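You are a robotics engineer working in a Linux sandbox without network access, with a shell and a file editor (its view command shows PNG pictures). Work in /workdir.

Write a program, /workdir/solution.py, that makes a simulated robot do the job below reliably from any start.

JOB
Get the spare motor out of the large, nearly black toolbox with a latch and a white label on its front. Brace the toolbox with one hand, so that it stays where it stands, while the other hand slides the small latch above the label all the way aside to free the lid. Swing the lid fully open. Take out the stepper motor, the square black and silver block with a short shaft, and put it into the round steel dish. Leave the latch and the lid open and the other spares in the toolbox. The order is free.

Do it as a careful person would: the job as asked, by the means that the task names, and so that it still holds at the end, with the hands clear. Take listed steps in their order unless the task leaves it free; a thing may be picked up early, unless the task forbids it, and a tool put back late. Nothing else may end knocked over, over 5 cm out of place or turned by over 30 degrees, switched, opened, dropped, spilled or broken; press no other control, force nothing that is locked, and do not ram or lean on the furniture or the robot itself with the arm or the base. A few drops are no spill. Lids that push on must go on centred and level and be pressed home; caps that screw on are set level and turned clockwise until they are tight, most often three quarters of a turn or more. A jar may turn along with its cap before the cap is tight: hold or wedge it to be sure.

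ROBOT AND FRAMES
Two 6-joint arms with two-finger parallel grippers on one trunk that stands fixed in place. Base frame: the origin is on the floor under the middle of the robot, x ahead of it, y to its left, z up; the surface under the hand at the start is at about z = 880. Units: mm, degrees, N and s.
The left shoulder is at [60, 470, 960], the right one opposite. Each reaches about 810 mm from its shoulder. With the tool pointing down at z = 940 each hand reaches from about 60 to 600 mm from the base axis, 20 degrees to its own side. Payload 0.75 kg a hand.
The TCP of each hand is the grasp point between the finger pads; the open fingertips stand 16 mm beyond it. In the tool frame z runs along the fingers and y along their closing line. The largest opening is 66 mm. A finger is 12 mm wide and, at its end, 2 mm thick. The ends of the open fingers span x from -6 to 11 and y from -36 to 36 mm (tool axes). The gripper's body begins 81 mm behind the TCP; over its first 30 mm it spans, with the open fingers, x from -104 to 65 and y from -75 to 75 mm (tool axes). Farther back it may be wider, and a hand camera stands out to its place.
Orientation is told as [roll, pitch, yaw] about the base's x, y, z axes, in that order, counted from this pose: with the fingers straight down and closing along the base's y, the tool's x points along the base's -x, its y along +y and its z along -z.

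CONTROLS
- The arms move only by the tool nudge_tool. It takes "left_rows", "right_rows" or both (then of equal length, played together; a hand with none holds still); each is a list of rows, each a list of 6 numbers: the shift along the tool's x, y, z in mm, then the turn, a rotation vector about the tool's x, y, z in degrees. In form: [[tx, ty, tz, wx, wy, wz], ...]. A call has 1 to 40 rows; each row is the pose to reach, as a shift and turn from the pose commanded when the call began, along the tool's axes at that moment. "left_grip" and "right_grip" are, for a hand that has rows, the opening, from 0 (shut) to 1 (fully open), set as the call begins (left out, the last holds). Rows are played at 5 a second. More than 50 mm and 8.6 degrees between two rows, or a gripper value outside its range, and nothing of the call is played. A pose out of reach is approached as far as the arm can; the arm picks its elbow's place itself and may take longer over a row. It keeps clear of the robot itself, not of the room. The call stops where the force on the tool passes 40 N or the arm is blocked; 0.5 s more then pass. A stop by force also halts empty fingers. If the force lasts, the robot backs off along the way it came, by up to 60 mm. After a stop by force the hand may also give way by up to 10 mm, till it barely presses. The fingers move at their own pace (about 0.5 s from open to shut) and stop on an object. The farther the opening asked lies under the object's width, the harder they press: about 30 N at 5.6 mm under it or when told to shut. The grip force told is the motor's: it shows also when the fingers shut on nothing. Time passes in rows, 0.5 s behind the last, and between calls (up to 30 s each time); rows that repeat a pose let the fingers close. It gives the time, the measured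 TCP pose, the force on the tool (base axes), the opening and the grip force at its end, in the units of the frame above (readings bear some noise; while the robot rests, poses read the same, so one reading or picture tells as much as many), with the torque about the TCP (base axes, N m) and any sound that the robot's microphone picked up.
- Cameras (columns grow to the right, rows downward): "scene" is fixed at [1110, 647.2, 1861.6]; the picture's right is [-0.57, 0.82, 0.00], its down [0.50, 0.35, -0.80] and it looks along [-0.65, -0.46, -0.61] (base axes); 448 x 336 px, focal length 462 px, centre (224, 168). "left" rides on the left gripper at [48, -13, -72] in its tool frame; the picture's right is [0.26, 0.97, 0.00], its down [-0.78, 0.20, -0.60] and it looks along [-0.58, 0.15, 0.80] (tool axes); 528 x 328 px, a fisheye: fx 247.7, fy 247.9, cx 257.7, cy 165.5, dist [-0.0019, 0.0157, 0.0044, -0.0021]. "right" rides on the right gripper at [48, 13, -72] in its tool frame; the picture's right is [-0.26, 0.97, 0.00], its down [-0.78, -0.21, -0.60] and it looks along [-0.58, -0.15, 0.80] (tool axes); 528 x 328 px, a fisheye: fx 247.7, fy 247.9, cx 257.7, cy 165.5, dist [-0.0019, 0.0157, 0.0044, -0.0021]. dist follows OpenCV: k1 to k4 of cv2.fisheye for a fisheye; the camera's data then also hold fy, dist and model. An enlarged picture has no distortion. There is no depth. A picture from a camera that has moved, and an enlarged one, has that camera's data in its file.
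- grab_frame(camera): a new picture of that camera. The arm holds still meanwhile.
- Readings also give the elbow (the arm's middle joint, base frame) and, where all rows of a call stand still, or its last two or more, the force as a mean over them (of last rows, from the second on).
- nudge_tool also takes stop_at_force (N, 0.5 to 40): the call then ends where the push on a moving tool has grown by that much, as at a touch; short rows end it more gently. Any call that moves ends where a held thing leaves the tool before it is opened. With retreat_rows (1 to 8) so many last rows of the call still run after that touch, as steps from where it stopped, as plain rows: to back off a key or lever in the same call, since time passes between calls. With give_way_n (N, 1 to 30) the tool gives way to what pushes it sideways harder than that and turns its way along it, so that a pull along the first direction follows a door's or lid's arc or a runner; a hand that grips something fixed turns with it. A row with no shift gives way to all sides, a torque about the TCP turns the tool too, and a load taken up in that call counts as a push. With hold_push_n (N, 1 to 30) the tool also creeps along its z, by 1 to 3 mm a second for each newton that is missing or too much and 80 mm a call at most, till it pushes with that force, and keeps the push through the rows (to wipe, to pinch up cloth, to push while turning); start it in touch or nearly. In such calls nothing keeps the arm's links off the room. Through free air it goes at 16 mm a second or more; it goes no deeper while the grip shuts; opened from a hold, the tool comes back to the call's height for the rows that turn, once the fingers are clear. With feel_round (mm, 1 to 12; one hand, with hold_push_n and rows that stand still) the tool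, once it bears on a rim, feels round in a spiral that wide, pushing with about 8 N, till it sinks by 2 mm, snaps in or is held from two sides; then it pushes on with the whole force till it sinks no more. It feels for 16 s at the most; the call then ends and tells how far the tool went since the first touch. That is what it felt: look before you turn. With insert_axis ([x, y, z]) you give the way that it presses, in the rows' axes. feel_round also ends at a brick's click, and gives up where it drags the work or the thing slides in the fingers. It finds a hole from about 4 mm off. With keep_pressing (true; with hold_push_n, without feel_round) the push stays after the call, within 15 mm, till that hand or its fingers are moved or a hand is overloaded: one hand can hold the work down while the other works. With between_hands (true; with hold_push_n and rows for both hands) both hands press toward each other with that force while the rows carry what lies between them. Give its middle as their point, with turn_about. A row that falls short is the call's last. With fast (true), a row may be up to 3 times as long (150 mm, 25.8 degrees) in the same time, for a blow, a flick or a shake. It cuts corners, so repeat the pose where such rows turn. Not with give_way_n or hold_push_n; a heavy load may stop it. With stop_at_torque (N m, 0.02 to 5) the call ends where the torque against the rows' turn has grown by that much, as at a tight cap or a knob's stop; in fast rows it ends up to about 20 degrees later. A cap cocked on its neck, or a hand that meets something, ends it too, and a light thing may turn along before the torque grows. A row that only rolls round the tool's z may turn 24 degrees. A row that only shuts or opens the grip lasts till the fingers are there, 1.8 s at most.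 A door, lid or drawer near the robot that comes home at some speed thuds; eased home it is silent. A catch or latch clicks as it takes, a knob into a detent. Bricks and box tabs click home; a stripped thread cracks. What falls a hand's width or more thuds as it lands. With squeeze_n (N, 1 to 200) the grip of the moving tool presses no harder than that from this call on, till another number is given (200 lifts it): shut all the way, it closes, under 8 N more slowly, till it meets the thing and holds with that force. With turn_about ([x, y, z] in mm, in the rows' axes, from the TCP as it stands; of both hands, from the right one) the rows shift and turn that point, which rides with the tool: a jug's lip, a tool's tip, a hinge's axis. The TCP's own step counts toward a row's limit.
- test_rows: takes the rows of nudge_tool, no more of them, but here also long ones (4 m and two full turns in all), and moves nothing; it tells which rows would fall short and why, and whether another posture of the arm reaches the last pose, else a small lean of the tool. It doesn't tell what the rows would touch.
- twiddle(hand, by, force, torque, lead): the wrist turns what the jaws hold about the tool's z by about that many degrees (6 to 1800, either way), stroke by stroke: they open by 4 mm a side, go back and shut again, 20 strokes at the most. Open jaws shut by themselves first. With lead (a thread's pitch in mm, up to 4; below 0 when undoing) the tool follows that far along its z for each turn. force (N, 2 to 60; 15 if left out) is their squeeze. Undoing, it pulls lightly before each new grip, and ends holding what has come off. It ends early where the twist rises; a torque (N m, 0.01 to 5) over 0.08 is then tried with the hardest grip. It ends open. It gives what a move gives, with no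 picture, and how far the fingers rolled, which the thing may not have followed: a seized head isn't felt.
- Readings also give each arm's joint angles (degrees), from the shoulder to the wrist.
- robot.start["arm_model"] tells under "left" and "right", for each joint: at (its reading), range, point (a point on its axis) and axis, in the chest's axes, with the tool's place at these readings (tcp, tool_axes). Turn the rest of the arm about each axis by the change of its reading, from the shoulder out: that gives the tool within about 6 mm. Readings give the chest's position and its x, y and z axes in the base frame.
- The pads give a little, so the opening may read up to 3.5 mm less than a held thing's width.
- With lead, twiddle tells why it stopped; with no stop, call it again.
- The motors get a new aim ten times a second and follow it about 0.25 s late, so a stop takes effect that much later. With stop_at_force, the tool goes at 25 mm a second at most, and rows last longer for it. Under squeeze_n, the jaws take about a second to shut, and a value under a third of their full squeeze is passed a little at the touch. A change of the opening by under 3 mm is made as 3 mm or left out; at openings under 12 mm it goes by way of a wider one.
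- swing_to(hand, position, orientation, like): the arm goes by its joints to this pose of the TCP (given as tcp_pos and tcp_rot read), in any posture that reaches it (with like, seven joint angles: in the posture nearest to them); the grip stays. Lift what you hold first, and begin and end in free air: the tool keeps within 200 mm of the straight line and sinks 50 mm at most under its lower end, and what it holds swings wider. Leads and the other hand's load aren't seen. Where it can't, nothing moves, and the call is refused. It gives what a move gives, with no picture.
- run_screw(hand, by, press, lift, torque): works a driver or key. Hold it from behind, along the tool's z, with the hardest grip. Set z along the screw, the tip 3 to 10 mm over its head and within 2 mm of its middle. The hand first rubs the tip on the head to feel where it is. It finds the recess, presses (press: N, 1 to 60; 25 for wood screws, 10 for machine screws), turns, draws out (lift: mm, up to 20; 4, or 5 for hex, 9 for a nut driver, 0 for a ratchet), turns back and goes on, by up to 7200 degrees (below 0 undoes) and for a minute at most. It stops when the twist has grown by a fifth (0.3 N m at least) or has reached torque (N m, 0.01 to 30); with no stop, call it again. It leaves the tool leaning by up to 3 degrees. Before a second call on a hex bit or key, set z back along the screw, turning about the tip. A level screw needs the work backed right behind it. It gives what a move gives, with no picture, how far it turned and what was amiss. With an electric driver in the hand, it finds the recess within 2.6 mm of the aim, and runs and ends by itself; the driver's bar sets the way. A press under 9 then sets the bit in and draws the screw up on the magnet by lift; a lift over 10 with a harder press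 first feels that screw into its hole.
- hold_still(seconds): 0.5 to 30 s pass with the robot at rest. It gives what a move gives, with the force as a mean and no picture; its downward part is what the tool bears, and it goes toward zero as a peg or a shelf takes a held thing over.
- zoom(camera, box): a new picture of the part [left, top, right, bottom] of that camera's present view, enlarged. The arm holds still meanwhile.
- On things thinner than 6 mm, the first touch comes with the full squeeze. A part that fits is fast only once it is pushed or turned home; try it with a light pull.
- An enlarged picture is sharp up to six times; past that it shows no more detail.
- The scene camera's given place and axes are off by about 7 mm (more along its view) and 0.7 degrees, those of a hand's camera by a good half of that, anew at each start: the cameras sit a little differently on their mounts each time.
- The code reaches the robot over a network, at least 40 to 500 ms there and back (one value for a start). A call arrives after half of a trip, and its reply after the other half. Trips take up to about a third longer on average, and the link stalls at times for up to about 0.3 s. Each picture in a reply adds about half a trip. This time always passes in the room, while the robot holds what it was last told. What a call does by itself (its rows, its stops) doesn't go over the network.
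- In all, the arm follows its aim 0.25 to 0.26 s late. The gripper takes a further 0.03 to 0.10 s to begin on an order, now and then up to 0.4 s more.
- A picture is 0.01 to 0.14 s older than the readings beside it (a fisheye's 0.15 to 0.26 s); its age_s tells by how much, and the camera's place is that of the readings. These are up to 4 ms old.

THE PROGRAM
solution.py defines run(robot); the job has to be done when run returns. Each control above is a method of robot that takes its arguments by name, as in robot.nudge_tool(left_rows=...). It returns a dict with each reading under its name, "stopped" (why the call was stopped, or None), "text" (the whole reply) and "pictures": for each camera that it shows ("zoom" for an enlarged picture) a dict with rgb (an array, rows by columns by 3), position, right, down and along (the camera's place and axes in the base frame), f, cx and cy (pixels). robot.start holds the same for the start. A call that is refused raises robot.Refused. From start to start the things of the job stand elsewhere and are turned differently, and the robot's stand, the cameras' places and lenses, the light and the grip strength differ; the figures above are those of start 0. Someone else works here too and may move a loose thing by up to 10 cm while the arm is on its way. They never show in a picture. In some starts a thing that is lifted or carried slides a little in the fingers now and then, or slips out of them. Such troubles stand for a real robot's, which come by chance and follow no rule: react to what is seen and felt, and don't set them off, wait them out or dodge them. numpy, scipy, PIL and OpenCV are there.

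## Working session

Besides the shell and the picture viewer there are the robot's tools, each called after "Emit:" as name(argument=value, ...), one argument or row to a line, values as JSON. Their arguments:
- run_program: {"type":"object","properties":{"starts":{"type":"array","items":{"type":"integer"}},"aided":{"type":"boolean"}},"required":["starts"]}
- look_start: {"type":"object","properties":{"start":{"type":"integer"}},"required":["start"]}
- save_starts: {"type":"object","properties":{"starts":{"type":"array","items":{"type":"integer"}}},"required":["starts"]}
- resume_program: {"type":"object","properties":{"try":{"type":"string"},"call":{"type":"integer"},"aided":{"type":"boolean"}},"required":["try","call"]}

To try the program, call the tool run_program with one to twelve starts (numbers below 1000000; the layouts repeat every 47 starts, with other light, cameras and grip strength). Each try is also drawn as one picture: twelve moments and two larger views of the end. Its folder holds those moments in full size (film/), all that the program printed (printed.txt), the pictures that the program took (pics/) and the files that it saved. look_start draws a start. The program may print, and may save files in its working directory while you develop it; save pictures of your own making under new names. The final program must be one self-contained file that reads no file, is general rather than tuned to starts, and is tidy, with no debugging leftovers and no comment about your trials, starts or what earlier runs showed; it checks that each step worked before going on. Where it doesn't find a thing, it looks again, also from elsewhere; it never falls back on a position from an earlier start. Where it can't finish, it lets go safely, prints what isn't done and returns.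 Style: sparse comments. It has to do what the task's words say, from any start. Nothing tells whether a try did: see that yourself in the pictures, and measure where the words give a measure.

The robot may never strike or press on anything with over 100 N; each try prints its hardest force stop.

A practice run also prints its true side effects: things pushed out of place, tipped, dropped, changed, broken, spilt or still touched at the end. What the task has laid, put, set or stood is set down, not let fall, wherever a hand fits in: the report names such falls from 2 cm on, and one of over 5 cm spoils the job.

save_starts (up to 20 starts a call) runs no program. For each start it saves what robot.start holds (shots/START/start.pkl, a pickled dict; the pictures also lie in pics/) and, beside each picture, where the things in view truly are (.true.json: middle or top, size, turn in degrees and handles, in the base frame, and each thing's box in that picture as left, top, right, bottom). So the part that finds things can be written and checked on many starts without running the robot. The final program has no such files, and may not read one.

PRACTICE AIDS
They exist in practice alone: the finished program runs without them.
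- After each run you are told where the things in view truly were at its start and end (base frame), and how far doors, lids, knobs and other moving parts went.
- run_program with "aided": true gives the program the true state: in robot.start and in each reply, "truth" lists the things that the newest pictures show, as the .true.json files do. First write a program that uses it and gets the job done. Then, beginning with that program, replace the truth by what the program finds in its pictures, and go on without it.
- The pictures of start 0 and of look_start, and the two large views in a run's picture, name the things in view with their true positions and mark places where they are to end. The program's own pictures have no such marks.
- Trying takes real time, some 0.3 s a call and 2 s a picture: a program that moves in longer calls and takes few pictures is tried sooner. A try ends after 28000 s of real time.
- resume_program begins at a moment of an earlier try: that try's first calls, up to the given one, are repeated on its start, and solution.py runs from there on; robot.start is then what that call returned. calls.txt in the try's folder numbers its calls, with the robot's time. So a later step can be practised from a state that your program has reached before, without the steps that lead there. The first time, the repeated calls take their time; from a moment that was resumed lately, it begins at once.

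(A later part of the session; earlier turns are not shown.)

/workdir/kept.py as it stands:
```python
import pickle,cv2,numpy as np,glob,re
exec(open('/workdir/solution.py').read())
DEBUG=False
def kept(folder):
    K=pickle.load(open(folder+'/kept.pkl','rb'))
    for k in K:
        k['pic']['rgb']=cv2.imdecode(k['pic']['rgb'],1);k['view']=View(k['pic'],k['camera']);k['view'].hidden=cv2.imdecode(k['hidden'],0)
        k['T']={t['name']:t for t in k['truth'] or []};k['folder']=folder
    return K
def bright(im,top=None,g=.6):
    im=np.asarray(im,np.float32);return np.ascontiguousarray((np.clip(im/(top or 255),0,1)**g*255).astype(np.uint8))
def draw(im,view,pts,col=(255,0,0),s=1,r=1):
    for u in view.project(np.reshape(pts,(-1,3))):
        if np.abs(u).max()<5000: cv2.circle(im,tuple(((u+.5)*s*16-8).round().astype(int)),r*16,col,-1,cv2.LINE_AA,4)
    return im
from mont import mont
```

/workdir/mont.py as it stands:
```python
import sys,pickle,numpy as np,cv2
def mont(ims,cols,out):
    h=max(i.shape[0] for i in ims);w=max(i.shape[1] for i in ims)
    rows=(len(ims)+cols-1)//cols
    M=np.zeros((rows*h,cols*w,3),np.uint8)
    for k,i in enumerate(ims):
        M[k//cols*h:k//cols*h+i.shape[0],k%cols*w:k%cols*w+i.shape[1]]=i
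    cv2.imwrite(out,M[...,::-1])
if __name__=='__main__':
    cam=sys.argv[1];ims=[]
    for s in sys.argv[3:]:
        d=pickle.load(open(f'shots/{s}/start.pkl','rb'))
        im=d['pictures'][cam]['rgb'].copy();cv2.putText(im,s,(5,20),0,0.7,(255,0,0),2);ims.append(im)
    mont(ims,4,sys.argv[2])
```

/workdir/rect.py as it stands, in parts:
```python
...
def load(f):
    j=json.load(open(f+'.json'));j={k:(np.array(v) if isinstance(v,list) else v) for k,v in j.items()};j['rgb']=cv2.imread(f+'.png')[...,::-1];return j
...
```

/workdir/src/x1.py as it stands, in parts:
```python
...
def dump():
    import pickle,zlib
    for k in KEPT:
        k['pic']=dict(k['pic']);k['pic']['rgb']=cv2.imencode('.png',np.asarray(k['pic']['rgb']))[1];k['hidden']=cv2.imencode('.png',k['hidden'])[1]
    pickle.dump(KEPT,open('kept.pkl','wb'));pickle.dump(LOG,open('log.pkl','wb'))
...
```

```bash
cd /workdir; cat src/g_job.py
```

```text
# ---------------------------------------------------------------- the bench

BOX_LOOKOUTS = ((250, 270, 45), (200, 340, 30), (250, 230, 62), (330, 330, 50))  # camera x, y to its own side, azimuth
DISH_LOOKOUTS = ((220, 340, 0), (200, 230, 30), (330, 330, 50))


def tight(room, least, ample):
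    return math.inf if room < least else 4 * max(0.0, (ample - room) / (ample - least)) ** 2


def least_costly(options, extra):
    """Of (cost, plan) pairs, the one whose cost and further cost, dearer to reckon, sum least."""
    best = (math.inf, None)
    for cost, plan in sorted(options, key=lambda option: option[0]):
        if cost >= best[0]:
            break
        best = min(best, (cost + extra(plan), plan), key=lambda option: option[0])
    return best


class Bench:
    """Both hands, and what is known of the things before them."""

    def __init__(self, robot):
        self.robot = robot
        self.hands = self.right, self.left = Hand(robot, "right"), Hand(robot, "left")
        self.right.partner, self.left.partner = self.left, self.right
        self.box = self.dish = self.table_edge = self.spots = None
        self.lid, self.label, self.setbacks, self.views = 0.0, 0.0, 0, []
        self.chance = np.random.default_rng(0)
        self.retreat = None

    def box_blocks(self, hollow=False):
        if self.box is None:
            return []
        return [*(block(self.box, *part) for part in (*(WALLS if hollow else [BODY]), FITTINGS)), block(self.box @ lid_pose(self.lid), *LID)]

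    def dish_blocks(self, hollow=False):
        if self.dish is None:
            return []
        r = DISH_RADIUS
        if hollow:
            return [block(self.dish @ pose(turn(a * Z)), (r - 8, -20, 0), (r, 20, DISH_HEIGHT)) for a in range(0, 360, 30)]
        return [block(self.dish @ pose(turn(a * Z)), (-r, -r / 2, 0), (r, r / 2, DISH_HEIGHT)) for a in (0, 45, 90, 135)]

    def around(self):
        return BACKDROP + self.dish_blocks()

    def obstacles(self, hand):
        return self.box_blocks() + self.around() + hand.partner.blocks()

    def shaken(self, options):
        """After setbacks the costs are shaken, so that another way gets its turn."""
        return [(cost + 0.7 * np.clip(self.setbacks - 1, 0, 4) * self.chance.random(), plan) for cost, plan in options]

    def cheapest(self, options, extra, what):
        cost, plan = least_costly(self.shaken(options), extra)
        if DEBUG: print('plan', what, round(cost, 1))
        if plan is None:
            raise NoWay(f"found no way {what}")
        return plan

    def go(self, hand, target, opening=OPEN, pace=40.0):
        if not len(hand.cargo):
            hand.opening = opening
        goal = hand.posture(target)
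        if goal is None:
            raise NoWay(f"the {hand.name} hand cannot reach")
        hand.travel(goal, self.obstacles(hand), pace)

    def withdraw(self):
        """Take a hand that is close to things out again, by the way noted for it."""
        if self.retreat:
            hand, poses = self.retreat
            self.retreat = None
            hand.move(*poses, pace=8, load=0)

    def park(self, hand):
        if not len(hand.cargo):
            hand.opening = OPEN
        if np.abs(hand.q - PARKED).max() > 5:
            hand.travel(PARKED, self.obstacles(hand))

    def look(self, hand, points, margin):
        view = hand.look(points, margin)
        hand.partner.hide_from(view)
        return view

    def scene_view(self):
        reply = self.robot.grab_frame(camera="scene")
        view = View(reply["pictures"]["scene"], camera_pose(reply["pictures"]["scene"]))
        for hand in self.hands:
            hand.hide_from(view)
        if DEBUG: keep(None, view, reply)
        return view

    def anchor(self, hand, view, known, seen):
        """Take the hand's true pose from where it sees a thing whose pose is known."""
        tool = known @ inv(seen) @ hand.tool
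        far, angle = gap(tool, hand.reading)
        if DEBUG: print('  anchor', hand.name, (tool - hand.tool)[:3, 3].round(1), rotvec(tool[:3, :3] @ hand.tool[:3, :3].T).round(1), round(far), round(angle))
        if far > 60 or angle > 14:
            raise Lost("a thing is no longer where it was")
        hand.locate(tool)
        view.camera = hand.tool @ hand.camera

    def fix_on_outline(self, hand, least=0.5):
        view = self.look(hand, apply(self.box, box_corners(self.lid)), 0.25)
        quality, seen = find_box(view, self.lid, near(self.box, 60, 10), yaw_of(self.box) + np.arange(-12, 13, 4))
        if DEBUG: print('  outline', round(quality, 2))
        if quality < least:
            raise Lost("the toolbox is not where it was")
        self.anchor(hand, view, self.box, seen)
        return view

    def fix_from_around(self, hand):
        """A side that is seen edge-on mirrors the table, so a poor fit of the outline is tried again from nearby."""
        start, back = hand.tool, -heading(hand.bearing(self.box[:3, 3]))
        aside = np.cross(Z, back)
        for shift in (50 * back + 20 * Z, 70 * Z + 20 * back, *(80 * k * aside + 30 * (back + Z) for k in (1, -1))):
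            with contextlib.suppress(Lost):
                return self.fix_on_outline(hand, 0.6)
            with contextlib.suppress(NoWay):
                self.go(hand, shifted(start, shift))
        return self.fix_on_outline(hand)

    def calibrate(self, hand):
        for change in (0, 22, -22):
            if not hand.calibrated:
                if change:
                    hand.travel(PARKED + (change, 0, 0, 0, 0, 0), self.obstacles(hand))
                hand.calibrate()

    # ---- finding the toolbox and the dish

    def look_out(self, x, y, azimuth):
        for hand in self.hands:
            hand.locate(hand.reading)
            self.go(hand, placed(aimed(azimuth * hand.side, 62), hand.camera[:3, 3], (x, 30 - y * hand.side, 1300)))
        views = [(hand.look_around(), hand) for hand in self.hands]
        self.views += [view for view, _ in views]
        return views

    def sight_box(self, view, hand, lids):
        """The toolbox as one camera has it: the view, and for each lid angle the fit's quality, pose and evidence."""
        if self.box is None or lids == [0]:
            places, yaws = BENCH[BENCH[:, 0] > 270], range(0, 180, 8)
        else:
            places, yaws = near(self.box, 150), yaw_of(self.box) + np.arange(-40, 41, 8)
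        fits = [find_box(view, lid, places, yaws) for lid in lids]
        quality, box = max(fits, key=lambda fit: fit[0])
        if quality > 0.45 and hand:
            view = self.look(hand, apply(box, box_corners(max(lids))), 0.15)
            fits = [max(fit_box(view, box, lid), find_box(view, lid, near(box, 48), yaw_of(box) + np.arange(-8, 9, 8)),
                        key=lambda fit: fit[0]) for lid in lids]
        if DEBUG: print('  sight', hand and hand.name, [round(float(v[0]), 2) for v in fits], [round(box_evidence(view, v[1], l)) for v, l in zip(fits, lids) if v[0]], box is not None and (box[:3, 3].round().tolist(), round(yaw_of(box))))
        return view, {lid: (quality, box, box_evidence(view, box, lid) if quality else 0) for lid, (quality, box) in zip(lids, fits)}

    def settle_box(self, sightings, lids):
        lid = max(lids, key=lambda lid: sum(max(fits[lid][2], 0) for _, fits in sightings) + {0: 25, LID_OPEN: 45}.get(lid, 0))
        quality, best, _ = max((fits[lid] for _, fits in sightings), key=lambda fit: fit[0])
        if quality < 0.62:
            return False
        boxes, weights, label = [], [], 0.0
        for view, fits in sightings:
            quality, box, _ = fits[lid]
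            if quality > 0.58 and gap(box, best)[0] < 80 and abs(wrap(yaw_of(box) - yaw_of(best), 180)) < 15:
                box = box if box[:3, 0] @ best[:3, 0] > 0 else box @ REVERSED
                label += label_evidence(view, box) - label_evidence(view, box @ REVERSED)
                boxes.append(levelled(view, box))
                weights.append(quality - 0.5)
        box = boxes[0]
        for k in range(1, len(boxes)):
            box = blend(box, boxes[k], weights[k] / sum(weights[:k + 1]))
        if DEBUG: print('  label', round(label, 1), len(boxes), 'lid', lid)
        self.box, self.lid, self.label = box @ REVERSED if lids == [0] and label < 0 else box, lid, abs(label)
        return True

    def find_front(self):
        """Face a long side of the toolbox, to tell by the label whether it is the front."""
        eyes = [((x / 120) ** 2 + ((abs(y) - 260) / 60) ** 2, apply(self.box, (x, y, 270)))
                for x, y in grid((-120, 0, 120), (-260, -200, 200, 260))]
        points = np.r_[corners(*BODY), grid(np.arange(-85, 86, 34), (-63, 67), [44])]
        view = self.fix_from_around(self.take_viewpoint(apply(self.box, points), eyes)[0])
        label = label_evidence(view, self.box) - label_evidence(view, self.box @ REVERSED)
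        if DEBUG: print('  front', round(label, 2))
        if abs(label) < 0.25:
            raise Lost("did not find the toolbox's label")
        self.box = self.box if label > 0 else self.box @ REVERSED

    def sight_dish(self, view, hand):
        quality, dish = find_dish(view, BENCH[distances(BENCH, self.box_blocks()) > 45])
        if quality > 0.3 and hand:
            view = self.look(hand, apply(dish, circle(DISH_RADIUS, DISH_HEIGHT, 8)[:, 0]), 0.5)
            view.hide(apply(self.box, corners(BODY[0], LID[1])))
            quality, dish = find_dish(view, near(dish, 40, 6))
        if DEBUG: print('  dish', hand and hand.name, round(quality, 2), dish is not None and dish[:3, 3].round())
        return quality, dish

    def settle_dish(self, sightings, least):
        quality, dish = max(sightings, key=lambda fit: fit[0])
        if quality > least:
            self.dish = flat_pose(*np.mean([d[:2, 3] for q, d in sightings if q > least - 0.1 and gap(d, dish)[0] < 70], 0), 0)
        return quality > least

    def settle_edge(self):
        """Where the table begins in front of the robot."""
        xs, ys = np.arange(150, 330, 5), np.arange(-300, 400, 10)
        shares = [view.at(view.woody, grid(xs, ys, [TABLE]), 0).reshape(len(xs), -1).mean(1) for view in self.views]
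        self.table_edge = np.median([xs[np.argmax(share >= 0.5 * share.max())] for share in shares])

    def survey(self, lids):
        """Find the toolbox, with its lid at one of these angles, and the dish. Any but the first angle is checked from all lookouts."""
        self.views, self.spots, sightings = [], None, []
        for k, lookout in enumerate(np.roll(BOX_LOOKOUTS, -(self.setbacks // 3), 0)):
            views = self.look_out(*lookout)
            sightings += [self.sight_box(view, hand, lids) for view, hand in views]
            found = self.settle_box(sightings, lids)
            if k == 0 and not (found and self.lid == lids[0]):
                sightings.append(self.sight_box(self.scene_view(), None, lids))
                found = self.settle_box(sightings, lids)
            if found and self.lid == lids[0]:
                break
        if not found:
            raise Failed("did not find the toolbox")
        dishes = [self.sight_dish(view, hand) for view, hand in views]
        for lookout in DISH_LOOKOUTS:
            if self.settle_dish(dishes, 0.68):
                break
            dishes += [self.sight_dish(view, hand) for view, hand in self.look_out(*lookout)]
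        else:
            if not self.settle_dish(dishes + [self.sight_dish(self.scene_view(), None)], 0.5):
                raise Failed("did not find the dish")
        self.settle_edge()
        if lids == [0] and self.label < 0.45 + 0.3 * self.setbacks:
            self.find_front()

    def take_viewpoint(self, points, eyes):
        """Bring a hand to where these points show, and give it and its pose; eyes are (cost, place of the camera)."""
        options = []
        for hand, (cost, eye) in itertools.product(self.hands, eyes):
            for aside, dip, roll in itertools.product((-40, 0, 40), (30, 45, 60, 75, 90), range(-135, 136, 45)):
                T = placed(aimed(hand.bearing(eye) + aside, dip, roll), hand.camera[:3, 3], eye)
                effort = hand.effort([T])
                if effort < math.inf:
                    options.append((cost + effort + tight(hand.sees(T, points), 2, 30) + (roll / 150) ** 2 + (aside / 80) ** 2, (hand, T)))
        things = self.box_blocks() + self.around()
        hand, T = self.cheapest(options, lambda plan: tight(plan[0].room([plan[1]], things), 35, 70), "to get a view")
        self.park(hand.partner)
        self.go(hand, T)
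        return hand, T


# ---------------------------------------------------------------- latch and lid

LATCH_LINE = np.array([0, -72.8, 85.0])
BRACE_FORCE, LEAST_COUNTER = 28.0, 3.0
BRACE_STANCES = {(58, 0): 0.6, (66, 0): 0.0, (74, 0): 0.0,  # dip and roll: cost
                 **{(dip, roll): cost for dip, cost in ((12, 3.0), (20, 1.8), (28, 0.8), (32, 0.6), (36, 0.4), (45, 0.2)) for roll in (-90, 90)}}
OVERLOAD = 37.0


def latch_tip(R):
    """The opening and the point of the tool to push the latch with. Fingers that lie along the front are kept close together."""
    opening = OPEN if R[1, 1] < 0.7 else 22.0
    return opening, np.array([-1.3, opening / 2, TIP_Z])


def lowest_tip(R):
    """The opening and the point of the tool to press with: both tips together, or the back of the lower one.
    The fingers' narrow sides are slippery."""
    if abs(R[2, 1]) < 0.1:
        return 0.0, TIP
    return OPEN, TIP - np.sign(R[2, 1]) * (OPEN / 2 + 1) * Y


class Brace:
    """A hand that presses on the lid and meets a push along a direction."""

    def __init__(self, hand, tip, direction):
        self.hand, self.tip, self.direction, self.rest = hand, tip, direction, hand.q
        self.press, self.counter = BRACE_FORCE, LEAST_COUNTER

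    def lean(self, part=1.0):
        """Only the soft joints push back; shoulder and elbow are stiff enough."""
        give = self.hand.give(self.rest, self.tip)
        self.hand.hold(self.rest, -part * (self.press * give @ Z + self.counter * give @ self.direction * (1, 0, 0, 1, 0, 1)))

    def bear_down(self):
        """Press harder in steps, and less hard after a force stop."""
        self.counter = LEAST_COUNTER
        while True:
            try:
                for part in (0.3, 0.6, 1):
                    self.lean(part)
                    self.rest = self.hand.q if part == 0.3 else self.rest
                break
            except Stopped:
                self.press -= 2
                if self.press < 12:
                    raise
        if DEBUG: print('   bear', round(self.press), round(self.hand.q[2]), self.hand.force, self.drift().round(1), true_box())
        self.rest = self.hand.q

    def drift(self):
        return apply(self.hand.fk(self.hand.q), self.tip) - apply(self.hand.fk(self.rest), self.tip)

    def holds(self):
        drift = self.drift()
        return drift[2] > -4 and np.linalg.norm(drift) < 14

    def meet(self, push):
        """An arm that is prone to force stops is moved only for a large change."""
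        counter = np.clip(0.4 * push + 0.7 * max(0.0, self.drift() @ self.direction - 0.7) * (push > 0), LEAST_COUNTER, 12)
        if abs(counter - self.counter) > (6 if self.press < BRACE_FORCE or self.hand.q[2] < 45 else 2):
            self.counter = counter
            self.lean()


class Opener(Bench):
    def __init__(self, robot):
        super().__init__(robot)
        self.unlatched, self.lid_tries = False, 0

    def at(self, R, tool_point, box_point):
        return self.box @ placed(R, tool_point, box_point)

    def facing(self, R, box_point, distance, aside=0.0):
        """A pose that has this point of the toolbox in the camera's free field."""
        return self.at(R, np.array([48 - 0.24 * distance, aside, distance - 72]), box_point)

    def fix_on_label(self, hand, margin=0.35):
        view = hand.look(apply(self.box, np.r_[LABEL, corners((-14, -74, 73), (40, -63, 96))]), margin)
        seen = find_label(view, self.box)
        if seen is None:
            raise Lost("the label is not where it was")
        self.anchor(hand, view, self.box, seen)
        return view

    # ---- latch

    def on_latch(self, R, x, out=0.0):
        return self.at(R, latch_tip(R)[1], LATCH_LINE + (x, -out, 0))

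    def latch_poses(self, R):
        slant = max(0.0, R[1, 1])
        close = (150, 45) if latch_tip(R)[0] < OPEN else (145 + 32 * slant, 0)
        return [self.facing(R, (5, -63, 48), 215), self.facing(R, (12 - 9 * slant, -66, 60), *close),
                self.on_latch(R, -24, 6), self.on_latch(R, 27)]

    def brace_poses(self, stance, spot):
        R = aimed(*stance)
        on_lid = [self.at(R, lowest_tip(R)[1], spot + off) for off in (30 * Z - 30 * R[:, 2], 0, -12 * Z)]
        lookout = aimed(stance[0], np.clip(stance[1], 28, 42), stance[2] or -90)
        return [self.facing(lookout, (spot[0] / 3, 0, 70), 280, -140 * np.sign(lookout[2, 1])), *on_lid]

    def brace_options(self, hand):
        options = []
        for x, y in itertools.product((-99, -87, -80, -72, -50, -25, 0, 25, 50, 72, 87, 99), (-42, -32, -22, 0, 25, 46)):
            spot = np.array([x, y, LID[1][2]])
            straight = hand.bearing(apply(self.box, spot)) - yaw_of(self.box)
            overhang = max(0.0, 290 - apply(self.box, spot)[0])
            for aside, (dip, roll) in itertools.product((-32, -16, 0, 16, 32), BRACE_STANCES):
                stance = (straight + aside, dip, roll)
                cost = (x / 74) ** 6 + ((y + 60) / (24 if x < 0 else 30)) ** 2 + (aside / 45) ** 2 + (overhang / 15) ** 2
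                cost += BRACE_STANCES[dip, roll]
                options.append((cost + hand.effort(self.brace_poses(stance, spot)), (stance, spot)))
        return [option for option in options if option[0] < math.inf]

    def plan_brace(self, hand, R, options):
        helper = hand.partner
        busy = self.around() + [b for T in self.latch_poses(R) for b in hand.blocks(hand.posture(T))]

        def crowding(plan):
            poses, opening = self.brace_poses(*plan), lowest_tip(aimed(*plan[0]))[0]
            cost = 0.0
            for T, things, behind, least, ample in ((poses[2], busy, None, 18, 45), (poses[2], self.box_blocks(), 60, 5, 18)):
                cost += tight(helper.room([T], things, opening, behind), least, ample) if cost < math.inf else 0
            return cost + (tight(helper.room(poses[:2], busy, OPEN), 18, 35) if cost < math.inf else 0)

        return least_costly(options, crowding)

    def plan_latch(self):
        braces = {hand: self.shaken(self.brace_options(hand)) for hand in self.hands}
        floor = {hand: min((cost for cost, _ in braces[hand]), default=math.inf) for hand in self.hands}
        options, chosen, along = [], {}, self.box[:3, 0]
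        for hand, azimuth, dip in itertools.product(self.hands, range(36, 87, 7), (12, 18, 25, 31, 37, 44)):
            R = aimed(azimuth, dip)
            cost = hand.effort(self.latch_poses(R)) + ((azimuth - 78) / 20) ** 2 + ((dip - 37) / 14) ** 2
            if cost < math.inf:
                reading = np.linalg.norm(hand.drag(hand.posture(self.on_latch(R, 24)), along) + 10 * along)
                options.append((cost + (max(0.0, reading - 27) / 4) ** 2 + floor[hand.partner], (hand, azimuth, dip)))

        def further(plan):
            hand, R = plan[0], aimed(*plan[1:])
            cost = tight(hand.room(self.latch_poses(R), self.around(), latch_tip(R)[0]), 6, 35)
            if cost == math.inf or len(chosen) >= 8 and any(chosen.values()):
                return math.inf
            more, chosen[plan] = self.plan_brace(hand, R, braces[hand.partner])
            return cost + more - floor[hand.partner]

        plan = self.cheapest(options, further, "to the latch with the toolbox braced")
        return plan[0], aimed(*plan[1:]), *chosen[plan]

    def push_latch(self, hand, R, brace, offset, deeper):
        """Push the thumb ridge in short steps, harder as needed, until the latch is at its end; the bracing hand pushes back."""
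        along, start, tip = self.box[:3, 0], offset - RIDGE_HALF, latch_tip(R)[1]
        hand.move(self.on_latch(R, start - 23, 16))
        hand.settle(self.on_latch(R, start - 21, 6), 2.0, 6)
        for back in (17, 13, 9):
            hand.move(self.on_latch(R, start - back, 5.5), pace=5)
        idle = hand.felt(tip, along)
        hand.move(self.on_latch(R, start - 6, 1 - deeper), pace=2, load=0)
        softness = 1000 * np.radians(hand.give(hand.q, tip) @ along) @ hand.levers(hand.q, tip) @ along
        step = np.clip(1.8 * softness, 1.1, 2.2)
        place, push, sliding, stuck = apply(inv(self.box) @ hand.tool, tip), 0.0, [], 0
        if DEBUG: print('  latch start', place.round(1), round(idle, 1), round(softness, 2))
        for _ in range(70):
            hand.move(self.on_latch(R, place[0] + step, -deeper), pace=20, load=hand.give(hand.q, tip) @ along * (push + 0.3))
            before, place = place, apply(inv(self.box) @ hand.tool, tip)
            push = max(0.1, hand.felt(tip, along) - idle)
            if not brace.holds() or place[0] < start - 18:
                break
            brace.meet(push)
            if DEBUG: print('   latch %.1f %.1f %.1f F%.1f r%.0f' % (*place, push, np.linalg.norm(hand.force)), 'brace %.1f %.1f %.1f' % tuple(brace.drift() @ self.box[:3, :3]), 'c%.1f p%.0f r%.0f' % (brace.counter, brace.press, np.linalg.norm(brace.hand.force)), true_box())
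            stuck = stuck + 1 if place[0] - before[0] < 0.4 * step else 0
            beyond = place[0] - brace.drift() @ along - (LATCH_TRAVEL - RIDGE_HALF)
            if not stuck and beyond > offset + 6 - LATCH_TRAVEL:
                sliding.append(push)
            rise = push - np.median(sliding or [math.inf])
            home = stuck and beyond > -9 and rise > (5 if beyond < -2.5 else 2.5 if stuck == 1 else 1.2)
            home = home or push > 11 and beyond > -1 and rise > 1.4
            if home or beyond > 6 or push > 26 or np.linalg.norm(hand.force) > OVERLOAD:
                break
        for left in (0.6, 0.25):
            hand.move(self.on_latch(R, place[0] - 1), pace=20, load=hand.give(hand.q, tip) @ along * push * left)
            brace.meet(push * left * (left > 0.5))

    def work_latch(self, hand, R, brace):
        """Push and look in turn, until the latch is seen at its end. After a slip the fingertip is set deeper."""
        offset = deeper = 0.0
        for pushes_left in range(6, -1, -1):
            before, offset = offset, latch_offset(self.fix_on_label(hand), self.box)
            if DEBUG: print('  offset', offset, true_box()); stage('latched')
            if offset > LATCH_TRAVEL - 0.6 or min(before, offset) > LATCH_TRAVEL - 2:
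                return
            if not pushes_left:
                raise Failed("the latch is not all the way aside")
            try:
                self.push_latch(hand, R, brace, offset, deeper)
                deeper = min(deeper + 1, 2)
            except Stopped:
                brace.press -= 1
                brace.bear_down()
            x = apply(inv(self.box) @ hand.tool, latch_tip(R)[1])[0]
            hand.move(self.on_latch(R, x - 7, 4), self.on_latch(R, x - 14, 25), pace=6)
            if not brace.holds():
                raise Lost("the bracing hand slipped")
            brace.meet(0.0)
            hand.move(self.latch_poses(R)[1])

    def slide_latch(self):
        hand, R, stance, spot = self.plan_latch()
        helper = hand.partner
        if DEBUG: stage('latch'); print('latch', hand.name, describe(R), 'brace', np.round(stance), spot)
        far, close = self.latch_poses(R)[:2]
        self.go(helper, self.brace_poses(stance, spot)[0])
        self.go(hand, far, latch_tip(R)[0])
        self.fix_on_label(hand, 0.6)
        self.fix_from_around(helper)
        alike = [(cost, plan) for cost, plan in self.shaken(self.brace_options(helper)) if plan[0][2] == stance[2]]
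        stance, spot = self.plan_brace(hand, R, alike)[1] or (stance, spot)
        if DEBUG: print('  brace', np.round(stance), spot)
        _, above, on_lid, _ = self.brace_poses(stance, spot)
        hand.move(close)
        if latch_offset(self.fix_on_label(hand), self.box) < LATCH_TRAVEL - 0.6:
            opening, tip = lowest_tip(aimed(*stance))
            self.go(helper, above, opening, 25)
            try:
                if not helper.touch_down(on_lid, 20):
                    raise Lost("the bracing hand did not meet the lid")
                brace, helper.pressing = Brace(helper, tip, self.box[:3, 0]), True
                brace.bear_down()
                self.work_latch(hand, R, brace)
            finally:
                helper.pressing = False
                with contextlib.suppress(Stopped):
                    helper.hold(helper.q)
                helper.move(shifted(helper.tool, 12 * (Z - helper.tool[:3, 2])), above, pace=10)
                hand.move(far)
        self.unlatched = True
        self.park(helper)

    # ---- lid

    def under_lid(self, R, angle, lid_point):
        """A pose with the lower fingertip, by its corner nearest to the toolbox, at a point of the lid."""
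        tip = np.array([TIP_X + 5 * np.clip(R[1, 0] / 0.15, -1, 1), -np.sign(R[2, 1]) * OPEN / 2, TIP_Z])
        return self.at(R, tip, apply(lid_pose(angle), lid_point))

    def lid_poses(self, R, x):
        aside, label = -np.sign(R[2, 1]) * OPEN / 2, LABEL.mean(0)
        return [self.facing(R, label, 235, 1.6 * aside), self.facing(R, label, 180, 1.2 * aside), self.under_lid(R, 0, (x, -64, 82)),
                *(self.under_lid(R, angle, (x, -45, z)) for angle, z in ((22, 78), (60, 88), (LID_OPEN + 2, 88)))]

    def lip_lookout(self, hand, R, x):
        """Cost and pose of the place nearest to the lip from which the label still shows."""
        lip, things = self.lid_poses(R, x)[2], self.box_blocks() + self.around()
        shifts = grid(range(-30, 91, 10), range(-90, -29, 10), range(-20, 31, 10)) @ self.box[:3, :3].T
        margins = hand.sees(lip, apply(self.box, outline(LABEL, (5, 2, 5, 2))[:, 0]) - shifts[:, None])
        options = [(np.linalg.norm(shift) / 30 + tight(margin, 8, 26) / 4, shifted(lip, shift)) for shift, margin in zip(shifts, margins)]
        return least_costly(sorted(options, key=lambda option: option[0])[:25],
                            lambda T: math.inf if hand.effort([T]) == math.inf else tight(hand.room([T], things, OPEN), 14, 22) / 4)

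    def plan_lid(self):
        options = []
        for hand, azimuth, dip, roll, x in itertools.product(self.hands, range(34, 147, 8), (8, 14, 20, 26), (-90, 90), (-48, -60, -72)):
            R = aimed(azimuth, dip, roll)
            cost = hand.effort(self.lid_poses(R, x)) + ((azimuth - 90) / 30) ** 2 + ((dip - 18) / 10) ** 2 + ((x + 56) / 20) ** 2
            options.append((cost, (hand, R, x)))

        def further(plan):
            cost = tight(plan[0].room(self.lid_poses(*plan[1:])[:3], self.around(), OPEN), 8, 30)
            return cost + (0.4 * min(self.lip_lookout(*plan)[0], 5) if cost < math.inf else 0)

        return self.cheapest(options, further, "to the lid's lip")

    def open_lid(self):
        """Raise the lid by its lip, then reach under it and push it over to its stop."""
        hand, R, x = self.plan_lid()
        if DEBUG: stage('lid'); print('lid', hand.name, describe(R), x)
        far, close = self.lid_poses(R, x)[:2]
        self.park(hand.partner)
        self.go(hand, far)
        self.fix_on_label(hand, 0.6)
        hand.move(close)
        self.fix_on_label(hand)
        closest = self.lip_lookout(hand, R, x)[1]
        if closest is not None:
            hand.move(closest, pace=10)
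            with contextlib.suppress(Lost):
                self.fix_on_label(hand, 0.2)

        def at(angle, y, z):
            return self.under_lid(R, angle, (x, y, z))

        start, under = max(self.lid - 6, 0), -64 + 2 * min(self.lid_tries, 3)
        self.lid_tries += 1
        try:
            hand.move(at(start, -92, 82))
            if start < 20:
                hand.settle(at(start, -73, 82), pace=8)
                hand.settle(at(start, under, 82), pace=4)
                hand.move(*[at(angle, under, 90) for angle in np.arange(start, 25, 2)], pace=4, load=0)
                hand.move(at(24, -66, 76), pace=6)
                start = 22
            hand.move(at(start, -45, 78), pace=6)
            hand.move(*[at(angle, -45, 88) for angle in np.arange(start + 2, 90, 3)], pace=7)
            hand.move(*[at(angle, -45, 88) for angle in (90, 92, 94, LID_OPEN, LID_OPEN + 2)], pace=3, load=0)
            if DEBUG: print('   lid end', apply(inv(self.box @ lid_pose(96)) @ hand.tool @ inv(at(96, -45, 88)) @ self.box @ lid_pose(96), (x, -45, 88)).round(1))
            self.lid = LID_OPEN
        finally:
            hand.move(shifted(hand.tool, -20 * self.box[:3, 1]), shifted(hand.tool, -70 * self.box[:3, 1]), pace=10)
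```

```bash
cd /workdir; cat > t65.py <<'E'
from kept import *
import pickle
K=pickle.load(open('runs/047_start495/kept.pkl','rb'))
import os
os.makedirs('runs/sub495',exist_ok=True)
pickle.dump([K[i] for i in (24,35,36,38,41,51,53,56,58,59,60,68,87)],open('runs/sub495/kept.pkl','wb'))
K=kept('runs/sub495')
print(K[2]['truth'])
ims=[]
for i in (2,5,11,12):
    v=K[i]['view'];print(v.rgb.shape);im=bright(v.rgb,g=.6);s=min(640/im.shape[1],480/im.shape[0]);ims.append(cv2.resize(im,None,fx=s,fy=s))
mont(ims,2,'v/a.png')
E
python3 t65.py; ls -la runs/sub495
```

```text
[{'name': 'spares case', 'centre': [441.0, -80.0, 924.0], 'size': [230.0, 134.0, 88.0], 'yaw': 10.0, 'tilt': 0, 'foot_top_z': [880.0, 968.0]}, {'name': 'spares case latch', 'centre': [479.0, -145.0, 965.0], 'handles': [[480.0, -150.0, 965.0]], 'moves': 'slides', 'axis': [0.98, 0.18, 0.0], 'now': 26.0, 'shut_open': [0.0, 26.0]}, {'name': 'spares case lid', 'centre': [426.0, 4.0, 1034.0], 'handles': [[366.0, -3.0, 1104.0]], 'moves': 'turns', 'axis': [-0.98, -0.18, 0.0], 'pivot': [428.0, -11.0, 968.0], 'now': 95.4, 'shut_open': [0.0, 96.0]}, {'name': 'stepper motor', 'centre': [375.0, -60.0, 900.0], 'size': [35.0, 35.0, 58.0], 'yaw': -13.0, 'tilt': 90, 'foot_top_z': [883.0, 918.0]}, {'name': 'steel parts dish', 'centre': [340.0, 123.0, 901.0], 'size': [150.0, 146.0, 42.0], 'yaw': -9.0, 'tilt': 0, 'foot_top_z': [880.0, 922.0]}, {'name': 'belt idler', 'centre': [346.0, -44.0, 887.0], 'size': [18.0, 18.0, 8.0], 'yaw': 72.0, 'tilt': 0, 'foot_top_z': [883.0, 891.0]}, {'name': 'small blower housing', 'centre': [414.0, -107.0, 888.0], 'size': [31.0, 31.0, 10.0], 'yaw': 2.0, 'tilt': 0, 'foot_top_z': [883.0, 893.0]}, {'name': 'belt idler', 'centre': [419.0, -57.0, 887.0], 'size': [18.0, 18.0, 8.0], 'yaw': -10.0, 'tilt':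 0, 'foot_top_z': [883.0, 891.0]}, {'name': 'belt idler', 'centre': [406.0, -36.0, 887.0], 'size': [18.0, 18.0, 8.0], 'yaw': 96.0, 'tilt': 0, 'foot_top_z': [883.0, 891.0]}, {'name': 'glass wash jar', 'centre': [540.0, 570.0, 925.0], 'size': [78.0, 78.0, 90.0], 'yaw': -90.0, 'tilt': 0, 'foot_top_z': [880.0, 970.0]}, {'name': 'frame corner', 'centre': [551.0, 247.0, 889.0], 'size': [120.0, 78.0, 19.0], 'yaw': -90.0, 'tilt': 0, 'foot_top_z': [880.0, 899.0]}]
(528, 528, 3)
(528, 528, 3)
(528, 528, 3)
(528, 528, 3)
total 4776
drwxr-xr-x   2 agent agent    4096 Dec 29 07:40 .
drwxr-xr-x 186 agent agent    4096 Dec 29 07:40 ..
-rw-r--r--   1 agent agent 4881226 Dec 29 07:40 kept.pkl
```

View /workdir/v/a.png

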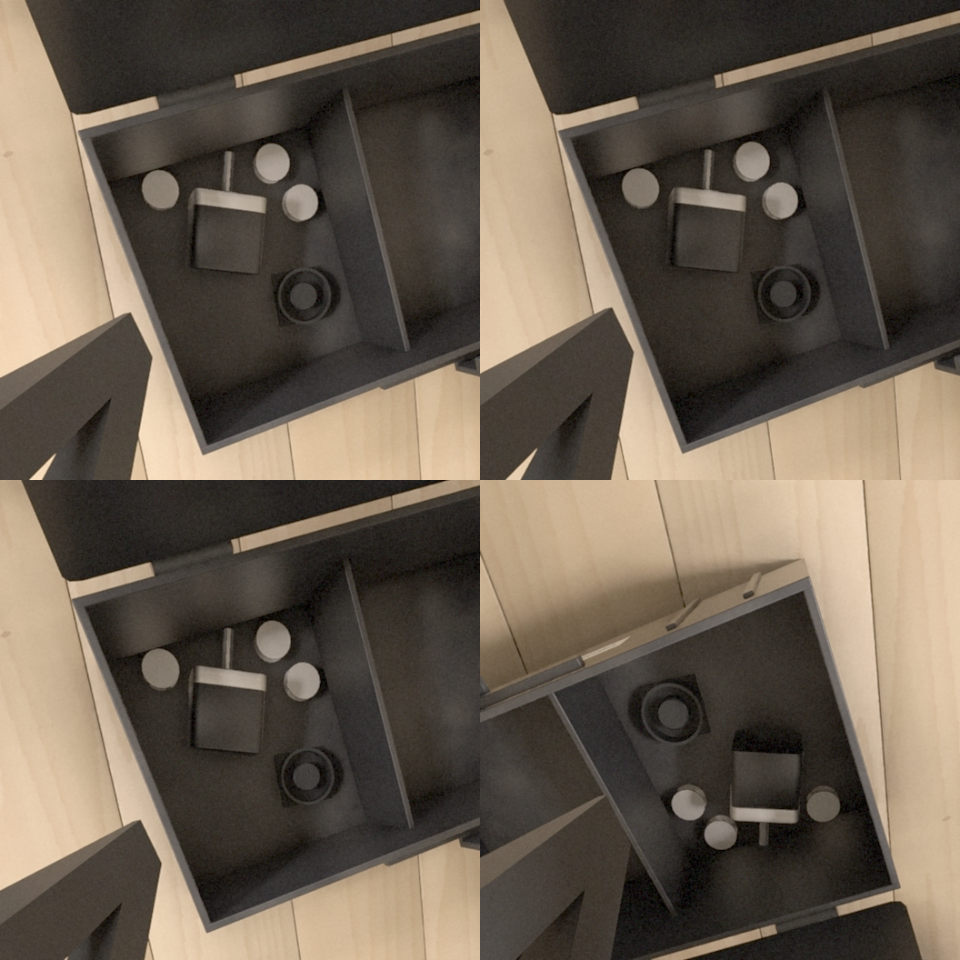

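```bash
cd /workdir; cp -r src src_bak9; cat ed.py; cat src/a_geom.py src/d_hand.py
```

```text
def sub(f,a,b,n=1):
    s=open(f).read();assert a in s,(f,a);open(f,'w').write(s.replace(a,b) if n==0 else s.replace(a,b,n))
def between(f,a,b,new):
    s=open(f).read();i=s.index(a);k=s.index(b,i) if b else len(s);open(f,'w').write(s[:i]+new+s[k:])
"""Open the toolbox and put its stepper motor into the steel dish. Units: mm, degrees, N."""
import contextlib
import functools
import heapq
import itertools
import math

import cv2
import numpy as np
from scipy.optimize import least_squares
from scipy.spatial.transform import Rotation

TABLE = 880.0
X, Y, Z = np.eye(3)


class Failed(Exception):
    pass


class Stopped(Failed):
    pass


class Lost(Failed):
    pass


class NoWay(Failed):
    pass


# ---------------------------------------------------------------- geometry

def unit(v):
    v = np.asarray(v, float)
    return v / np.linalg.norm(v, axis=-1, keepdims=True)


def turn(rotvec):
    return cv2.Rodrigues(np.radians(np.asarray(rotvec, float)))[0]


def rotvec(R):
    return Rotation.from_matrix(R).as_rotvec(degrees=True)


def pose(R=np.eye(3), p=(0, 0, 0)):
    T = np.eye(4)
    T[:3, :3], T[:3, 3] = R, p
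    return T


def flat_pose(x, y, yaw, z=TABLE):
    return pose(turn(yaw * Z), (x, y, z))


def yaw_of(T):
    return math.degrees(math.atan2(T[1, 0], T[0, 0]))


def wrap(angle, period=360):
    return (angle + period / 2) % period - period / 2


def inv(T):
    return pose(T[:3, :3].T, -T[:3, :3].T @ T[:3, 3])


def apply(T, points):
    return np.asarray(points, float) @ T[:3, :3].T + T[:3, 3]


def shifted(T, shift):
    return pose(T[:3, :3], T[:3, 3] + shift)


def blend(A, B, t):
    R = turn(t * rotvec(B[:3, :3] @ A[:3, :3].T)) @ A[:3, :3]
    return pose(R, (1 - t) * A[:3, 3] + t * B[:3, 3])


def gap(A, B):
    return np.linalg.norm(A[:3, 3] - B[:3, 3]), np.linalg.norm(rotvec(A[:3, :3].T @ B[:3, :3]))


def heading(azimuth):
    return np.array([math.cos(math.radians(azimuth)), math.sin(math.radians(azimuth)), 0.0])


def aimed(azimuth, dip, roll=0.0):
    """Tool axes for fingers that point along an azimuth, dipped below level; at roll 0 they close level."""
    return turn(azimuth * Z) @ turn((90 + dip) * Y) @ turn(roll * Z)


def placed(R, tool_point, at):
    return pose(R, np.asarray(at, float) - R @ tool_point)


def grid(*axes):
    return np.array(list(itertools.product(*axes)), float)


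def corners(low, high):
    return grid(*zip(low, high))


def block(T, low, high):
    """An obstacle: a cuboid in the frame T."""
    low, high = np.asarray(low, float), np.asarray(high, float)
    return inv(T @ pose(p=(low + high) / 2)), (high - low) / 2


def grown(blocks, by):
    return [(frame, half + by) for frame, half in blocks]


def distances(points, blocks):
    points, least = np.ascontiguousarray(np.transpose(points)), np.full(len(points), np.inf)
    for frame, half in blocks:
        d = np.abs(frame[:3, :3] @ points + frame[:3, 3:]) - half[:, None]
        least = np.minimum(least, np.sqrt(np.square(np.maximum(d, 0)).sum(0)) + np.minimum(d.max(0), 0))
    return least


def cheapest_way(start, end, toll, cell=30.0):
    """Points from start to end, found on a grid; toll(point) is the cost of a millimetre there, 1 or more."""
    toll_at = functools.lru_cache(None)(lambda node: toll(start + cell * np.array(node)))
    steps = [step for step in itertools.product((-1, 0, 1), repeat=3) if any(step)]
    queue, reached = [(0.0, 0.0, ((0, 0, 0),))], set()
    while queue and len(reached) < 900:
        _, spent, way = heapq.heappop(queue)
        if way[-1] in reached:
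            continue
        reached.add(way[-1])
        if np.linalg.norm(start + cell * np.array(way[-1]) - end) < cell:
            return np.r_[start + cell * np.array(way[:-1]), [end]]
        for step in steps:
            node = tuple(a + b for a, b in zip(way[-1], step))
            cost = math.inf if node in reached else spent + cell * math.hypot(*step) * toll_at(node)
            if cost < math.inf:
                heapq.heappush(queue, (cost + 2 * math.dist(start + cell * np.array(node), end), cost, (*way, node)))
    return None


def along_way(points, count):
    """So many points along a line, closer together at its ends."""
    covered = np.r_[0, np.cumsum(np.linalg.norm(np.diff(points, axis=0), axis=1))]
    t = np.arange(1, count + 1) / count
    return np.column_stack([np.interp(covered[-1] * t * t * (3 - 2 * t), covered, axis) for axis in points.T])


def blocked(eye, points, blocks, beyond=np.inf):
    """Whether the rays from the eye through these points meet a block; beyond=1 ends them at the points."""
    hit = np.zeros(len(points), bool)
    for frame, half in blocks:
        start = apply(frame, eye)
        way = apply(frame, points) - start + 1e-9
        ends = np.stack([(-half - start) / way, (half - start) / way])
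        hit |= np.maximum(ends.min(0).max(1), 0) < np.minimum(ends.max(0).min(1), beyond)
    return hit


# ---------------------------------------------------------------- hands

TIP_X, TIP_Z = 3.75, 16.0
TIP = np.array([TIP_X, 0, TIP_Z])
HAND_PARTS = (((-22, -75, -103), (22, 75, -72)), ((-32, -75, -101), (32, 75, -88)), ((-110, -25, -140), (-35, 25, -96)),
              ((38, -23, -92), (65, 23, -72)), ((-35, -35, -215), (35, 35, -103)))
LINK_RADIUS = 40.0
PARKED = np.array([0, -19, 91, 0, 109, 0.0])


def finger_section(back, side, opening=OPEN):
    """Corners of a finger's cross-section, so far behind its tip."""
    low, high = -1.3 - 0.339 * back, 8.8 + 0.205 * back + 0.4 * min(max(back - 50, 0), 20)
    inner, outer = opening / 2 + 0.09 * back, opening / 2 + min(1.6 + 0.424 * back, 27)
    return np.array([[x, side * y, TIP_Z - back] for x, y in ((low, inner), (high, inner), (high, outer), (low, outer))])


def finger_outline():
    parts = []
    for side in (-1, 1):
        tip, base = finger_section(0, side), finger_section(24, side)
        parts += [edge(tip[0], base[0], -X, 14), edge(tip[0], tip[1], Z, 10), edge(tip[2], base[2], X, 14)]
    return np.concatenate(parts)


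def finger_hulls(opening):
    return [np.r_[finger_section(a, side, opening), finger_section(b, side, opening)]
            for side in (-1, 1) for a, b in ((0, 50), (50, 70), (70, 80))]


@functools.lru_cache(None)
def hand_points(opening):
    points = [finger_section(back, side, opening) for side in (-1, 1) for back in range(0, 89, 4)]
    for low, high in HAND_PARTS:
        lattice = grid(*(np.linspace(a, b, int((b - a) / 18) + 2) for a, b in zip(low, high)))
        points.append(lattice[((lattice == low) | (lattice == high)).any(1)])
    return np.concatenate(points)


class Hand(Arm):
    """An arm with its gripper's shape and its camera."""

    def __init__(self, robot, name):
        super().__init__(robot, name)
        self.lens = robot.start["pictures"][name]
        self.camera = self.mount = inv(self.reading) @ camera_pose(self.lens)
        self.calibrated, self.cargo = False, np.zeros((0, 3))
        free = np.zeros(self.lens["rgb"].shape[:2], np.uint8)
        free[1:-1, 20:-20] = 255
        for hull in finger_hulls(OPEN):
            between = np.concatenate([a + t * (hull - a) for a in hull for t in (0, 0.5)])
            cv2.fillConvexPoly(free, cv2.convexHull(pixel(self.lens, apply(inv(self.camera), between)).astype(np.int32)), 0)
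        self.field = cv2.distanceTransform(free, cv2.DIST_L2, 3)

    def blocks(self, q=None):
        """The arm as obstacles."""
        elbow, wrist, T = self.links(self.q if q is None else q)
        T, r = self.as_true(T), LINK_RADIUS
        reach = self.opening / 2
        parts = [block(T, low, high) for low, high in HAND_PARTS]
        parts += [block(T, (-14, -reach - 16, -20), (16, reach + 16, 16)), block(T, (-28, -reach - 27, -72), (31, reach + 27, -20))]
        for a, b in ((self.shoulder, elbow), (elbow, wrist)):
            along = unit(b - a)
            across = unit(np.cross(along, Z + 1e-3 * X))
            parts.append(block(pose(np.column_stack([along, across, np.cross(along, across)]), a), (-r, -r, -r), (310 + r, r, r)))
        return parts

    def clearance(self, q, obstacles, opening=None, behind=None):
        """Least distance from the obstacles and the table of the arm and its cargo, or of what lies behind the tips."""
        elbow, wrist, T = self.links(q)
        points = np.r_[hand_points(round(self.opening if opening is None else opening)), self.cargo]
        points = apply(self.as_true(T), points if behind is None else points[points[:, 2] < TIP_Z - behind])
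        spine = elbow + np.linspace(0, 1, 9)[:, None] * (wrist - elbow)
        points, radius = np.r_[points, spine], np.r_[np.zeros(len(points)), np.full(len(spine), LINK_RADIUS)]
        return (np.minimum(distances(points, obstacles), points[:, 2] - TABLE) - radius).min()

    def room(self, poses, obstacles, opening=None, behind=None):
        return min(self.clearance(self.posture(T), obstacles, opening, behind) for T in poses)

    def swing(self, a, b, pace):
        """Joint positions from a to b, eased at both ends."""
        far = sum(gap(self.fk(a + t * (b - a)), self.fk(a + (t + 0.25) * (b - a)))[0] for t in (0, 0.25, 0.5, 0.75))
        n = int(1.5 * max(far, 6 * np.abs(b - a).max()) / pace) + 2
        return [a + (b - a) * t * t * (3 - 2 * t) for t in np.arange(1, n + 1) / n]

    def routes(self, start, goal):
        """Lists of postures to go by: none, raised ones, the parked one, and last some drawn by lot."""
        up, lot = np.array([0, -1, 0.25, 0, 0, 0]), np.random.default_rng(0)
        for a, b in sorted(itertools.product((0, 12, 25, 45), repeat=2), key=sum):
            yield [start + a * up] * (a > 0) + [goal + b * up] * (b > 0)
        for a in (12, 25):
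            yield [start + a * up, PARKED, goal + a * up]
        for _ in range(25):
            yield [np.clip(q + lot.uniform((-15, -45, -15, 0, -20, 0), (15, 0, 25, 0, 20, 0)), JOINT_LOW + 20, JOINT_HIGH - 5) for q in (start, goal)]

    def travel(self, goal, obstacles, pace=40.0):
        """Go to a posture through free air. Near its ends, a path need only have about as much room as they have."""
        ends = [(self.clearance(q, obstacles), self.fk(q)[:3, 3]) for q in (self.q, goal)]
        best, to_beat = None, 10
        for k, route in enumerate(self.routes(self.q, goal)):
            stops = [self.q, *route, goal]
            path = [q for a, b in zip(stops, stops[1:]) for q in self.swing(a, b, pace)]
            rooms, tips = np.array([self.clearance(q, obstacles) for q in path]), np.array([self.fk(q)[:3, 3] for q in path])
            needed = np.min([room - 2 + 0.2 * np.linalg.norm(tips - tip, axis=1) for room, tip in ends], 0)
            room = (rooms + np.maximum(0, 18 - needed))[rooms < needed].min(initial=50)
            if room > to_beat:
                best, to_beat = path, room + 4
            if to_beat > (48 if k < 17 else 22):
                break
        if best is None:
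            raise NoWay(f"the {self.name} hand finds no free way")
        self.drive(best)

    def hide_from(self, view):
        for frame, half in self.blocks():
            points = apply(inv(frame), corners(-half, half))
            if (apply(inv(view.camera), points)[:, 2] > 20).all():
                view.hide(points)

    def sees(self, tool, points):
        """How far inside the camera's free field, in pixels, the points lie with the tool at this pose."""
        uv = pixel(self.lens, apply(inv(tool @ self.camera), points))
        u, v = np.clip(uv, 0, np.array(self.field.shape[::-1]) - 1).astype(int).T
        return self.field[v, u].min(0)

    def look(self, points, margin=0.15, hide=True):
        """An enlarged picture of these points."""
        uv = pixel(self.lens, apply(inv(self.tool @ self.camera), points))
        size = np.array(self.lens["rgb"].shape[1::-1])
        middle, half = (uv.max(0) + uv.min(0)) / 2, np.maximum(np.ptp(uv, axis=0) * (0.5 + margin), 44)
        low = np.clip(middle - half, 0, size - 88)
        high = np.clip(middle + half, low + 88, size)
        reply = self.robot.zoom(camera=self.name, box=[float(v) for v in (*low, *high)])
        picture = reply["pictures"]["zoom"]
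        self.reading = camera_pose(picture) @ inv(self.mount)
        self.q = self.ik(self.reading, self.q)
        view = View(picture, self.tool @ self.camera)
        for hull in (finger_hulls(self.width) + [self.cargo] * bool(len(self.cargo))) * hide:
            view.hide(apply(self.tool, hull), 3 + view.f / 150)
        if DEBUG: keep(self, view, reply)
        return view

    def look_around(self):
        return self.look(apply(self.tool @ self.camera, [[-200, -70, 100], [200, 70, 100]]), 0)

    def calibrate(self):
        """Find where the camera sits on its mount from the open fingertips, seen against the table."""
        outline = finger_outline()
        view = self.look(apply(self.tool, outline[:, 0]), 0.2, hide=False)
        view.camera = self.camera
        uv, normal = view.normals(outline)
        guesses = grid(range(-10, 11), range(-10, 11), range(-10, 11, 2)) @ self.camera[:3, :3].T
        uv = view.project(outline[::2, 0] - guesses[:, None])
        step = view.sample(view.tone, uv + 4 * normal[::2]) - view.sample(view.tone, uv - 4 * normal[::2])
        start = np.r_[guesses[np.clip(step, -0.3, 0.6).sum(1).argmax()], 0, 0, 0]
        x, _, good = fit_edges(view, lambda x: moved(self.camera @ inv(nudged(self.camera, x)), outline),
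                               start, [5, 5, 5, 0.1, 0.1, 0.1], (8, 4, 2), 0.3)
        if DEBUG: print('calib', self.name, x[:3].round(1), good.reshape(2, -1).mean(1))
        if good.reshape(2, -1).mean(1).min() > 0.85:
            self.camera, self.calibrated = nudged(self.camera, x), True
```

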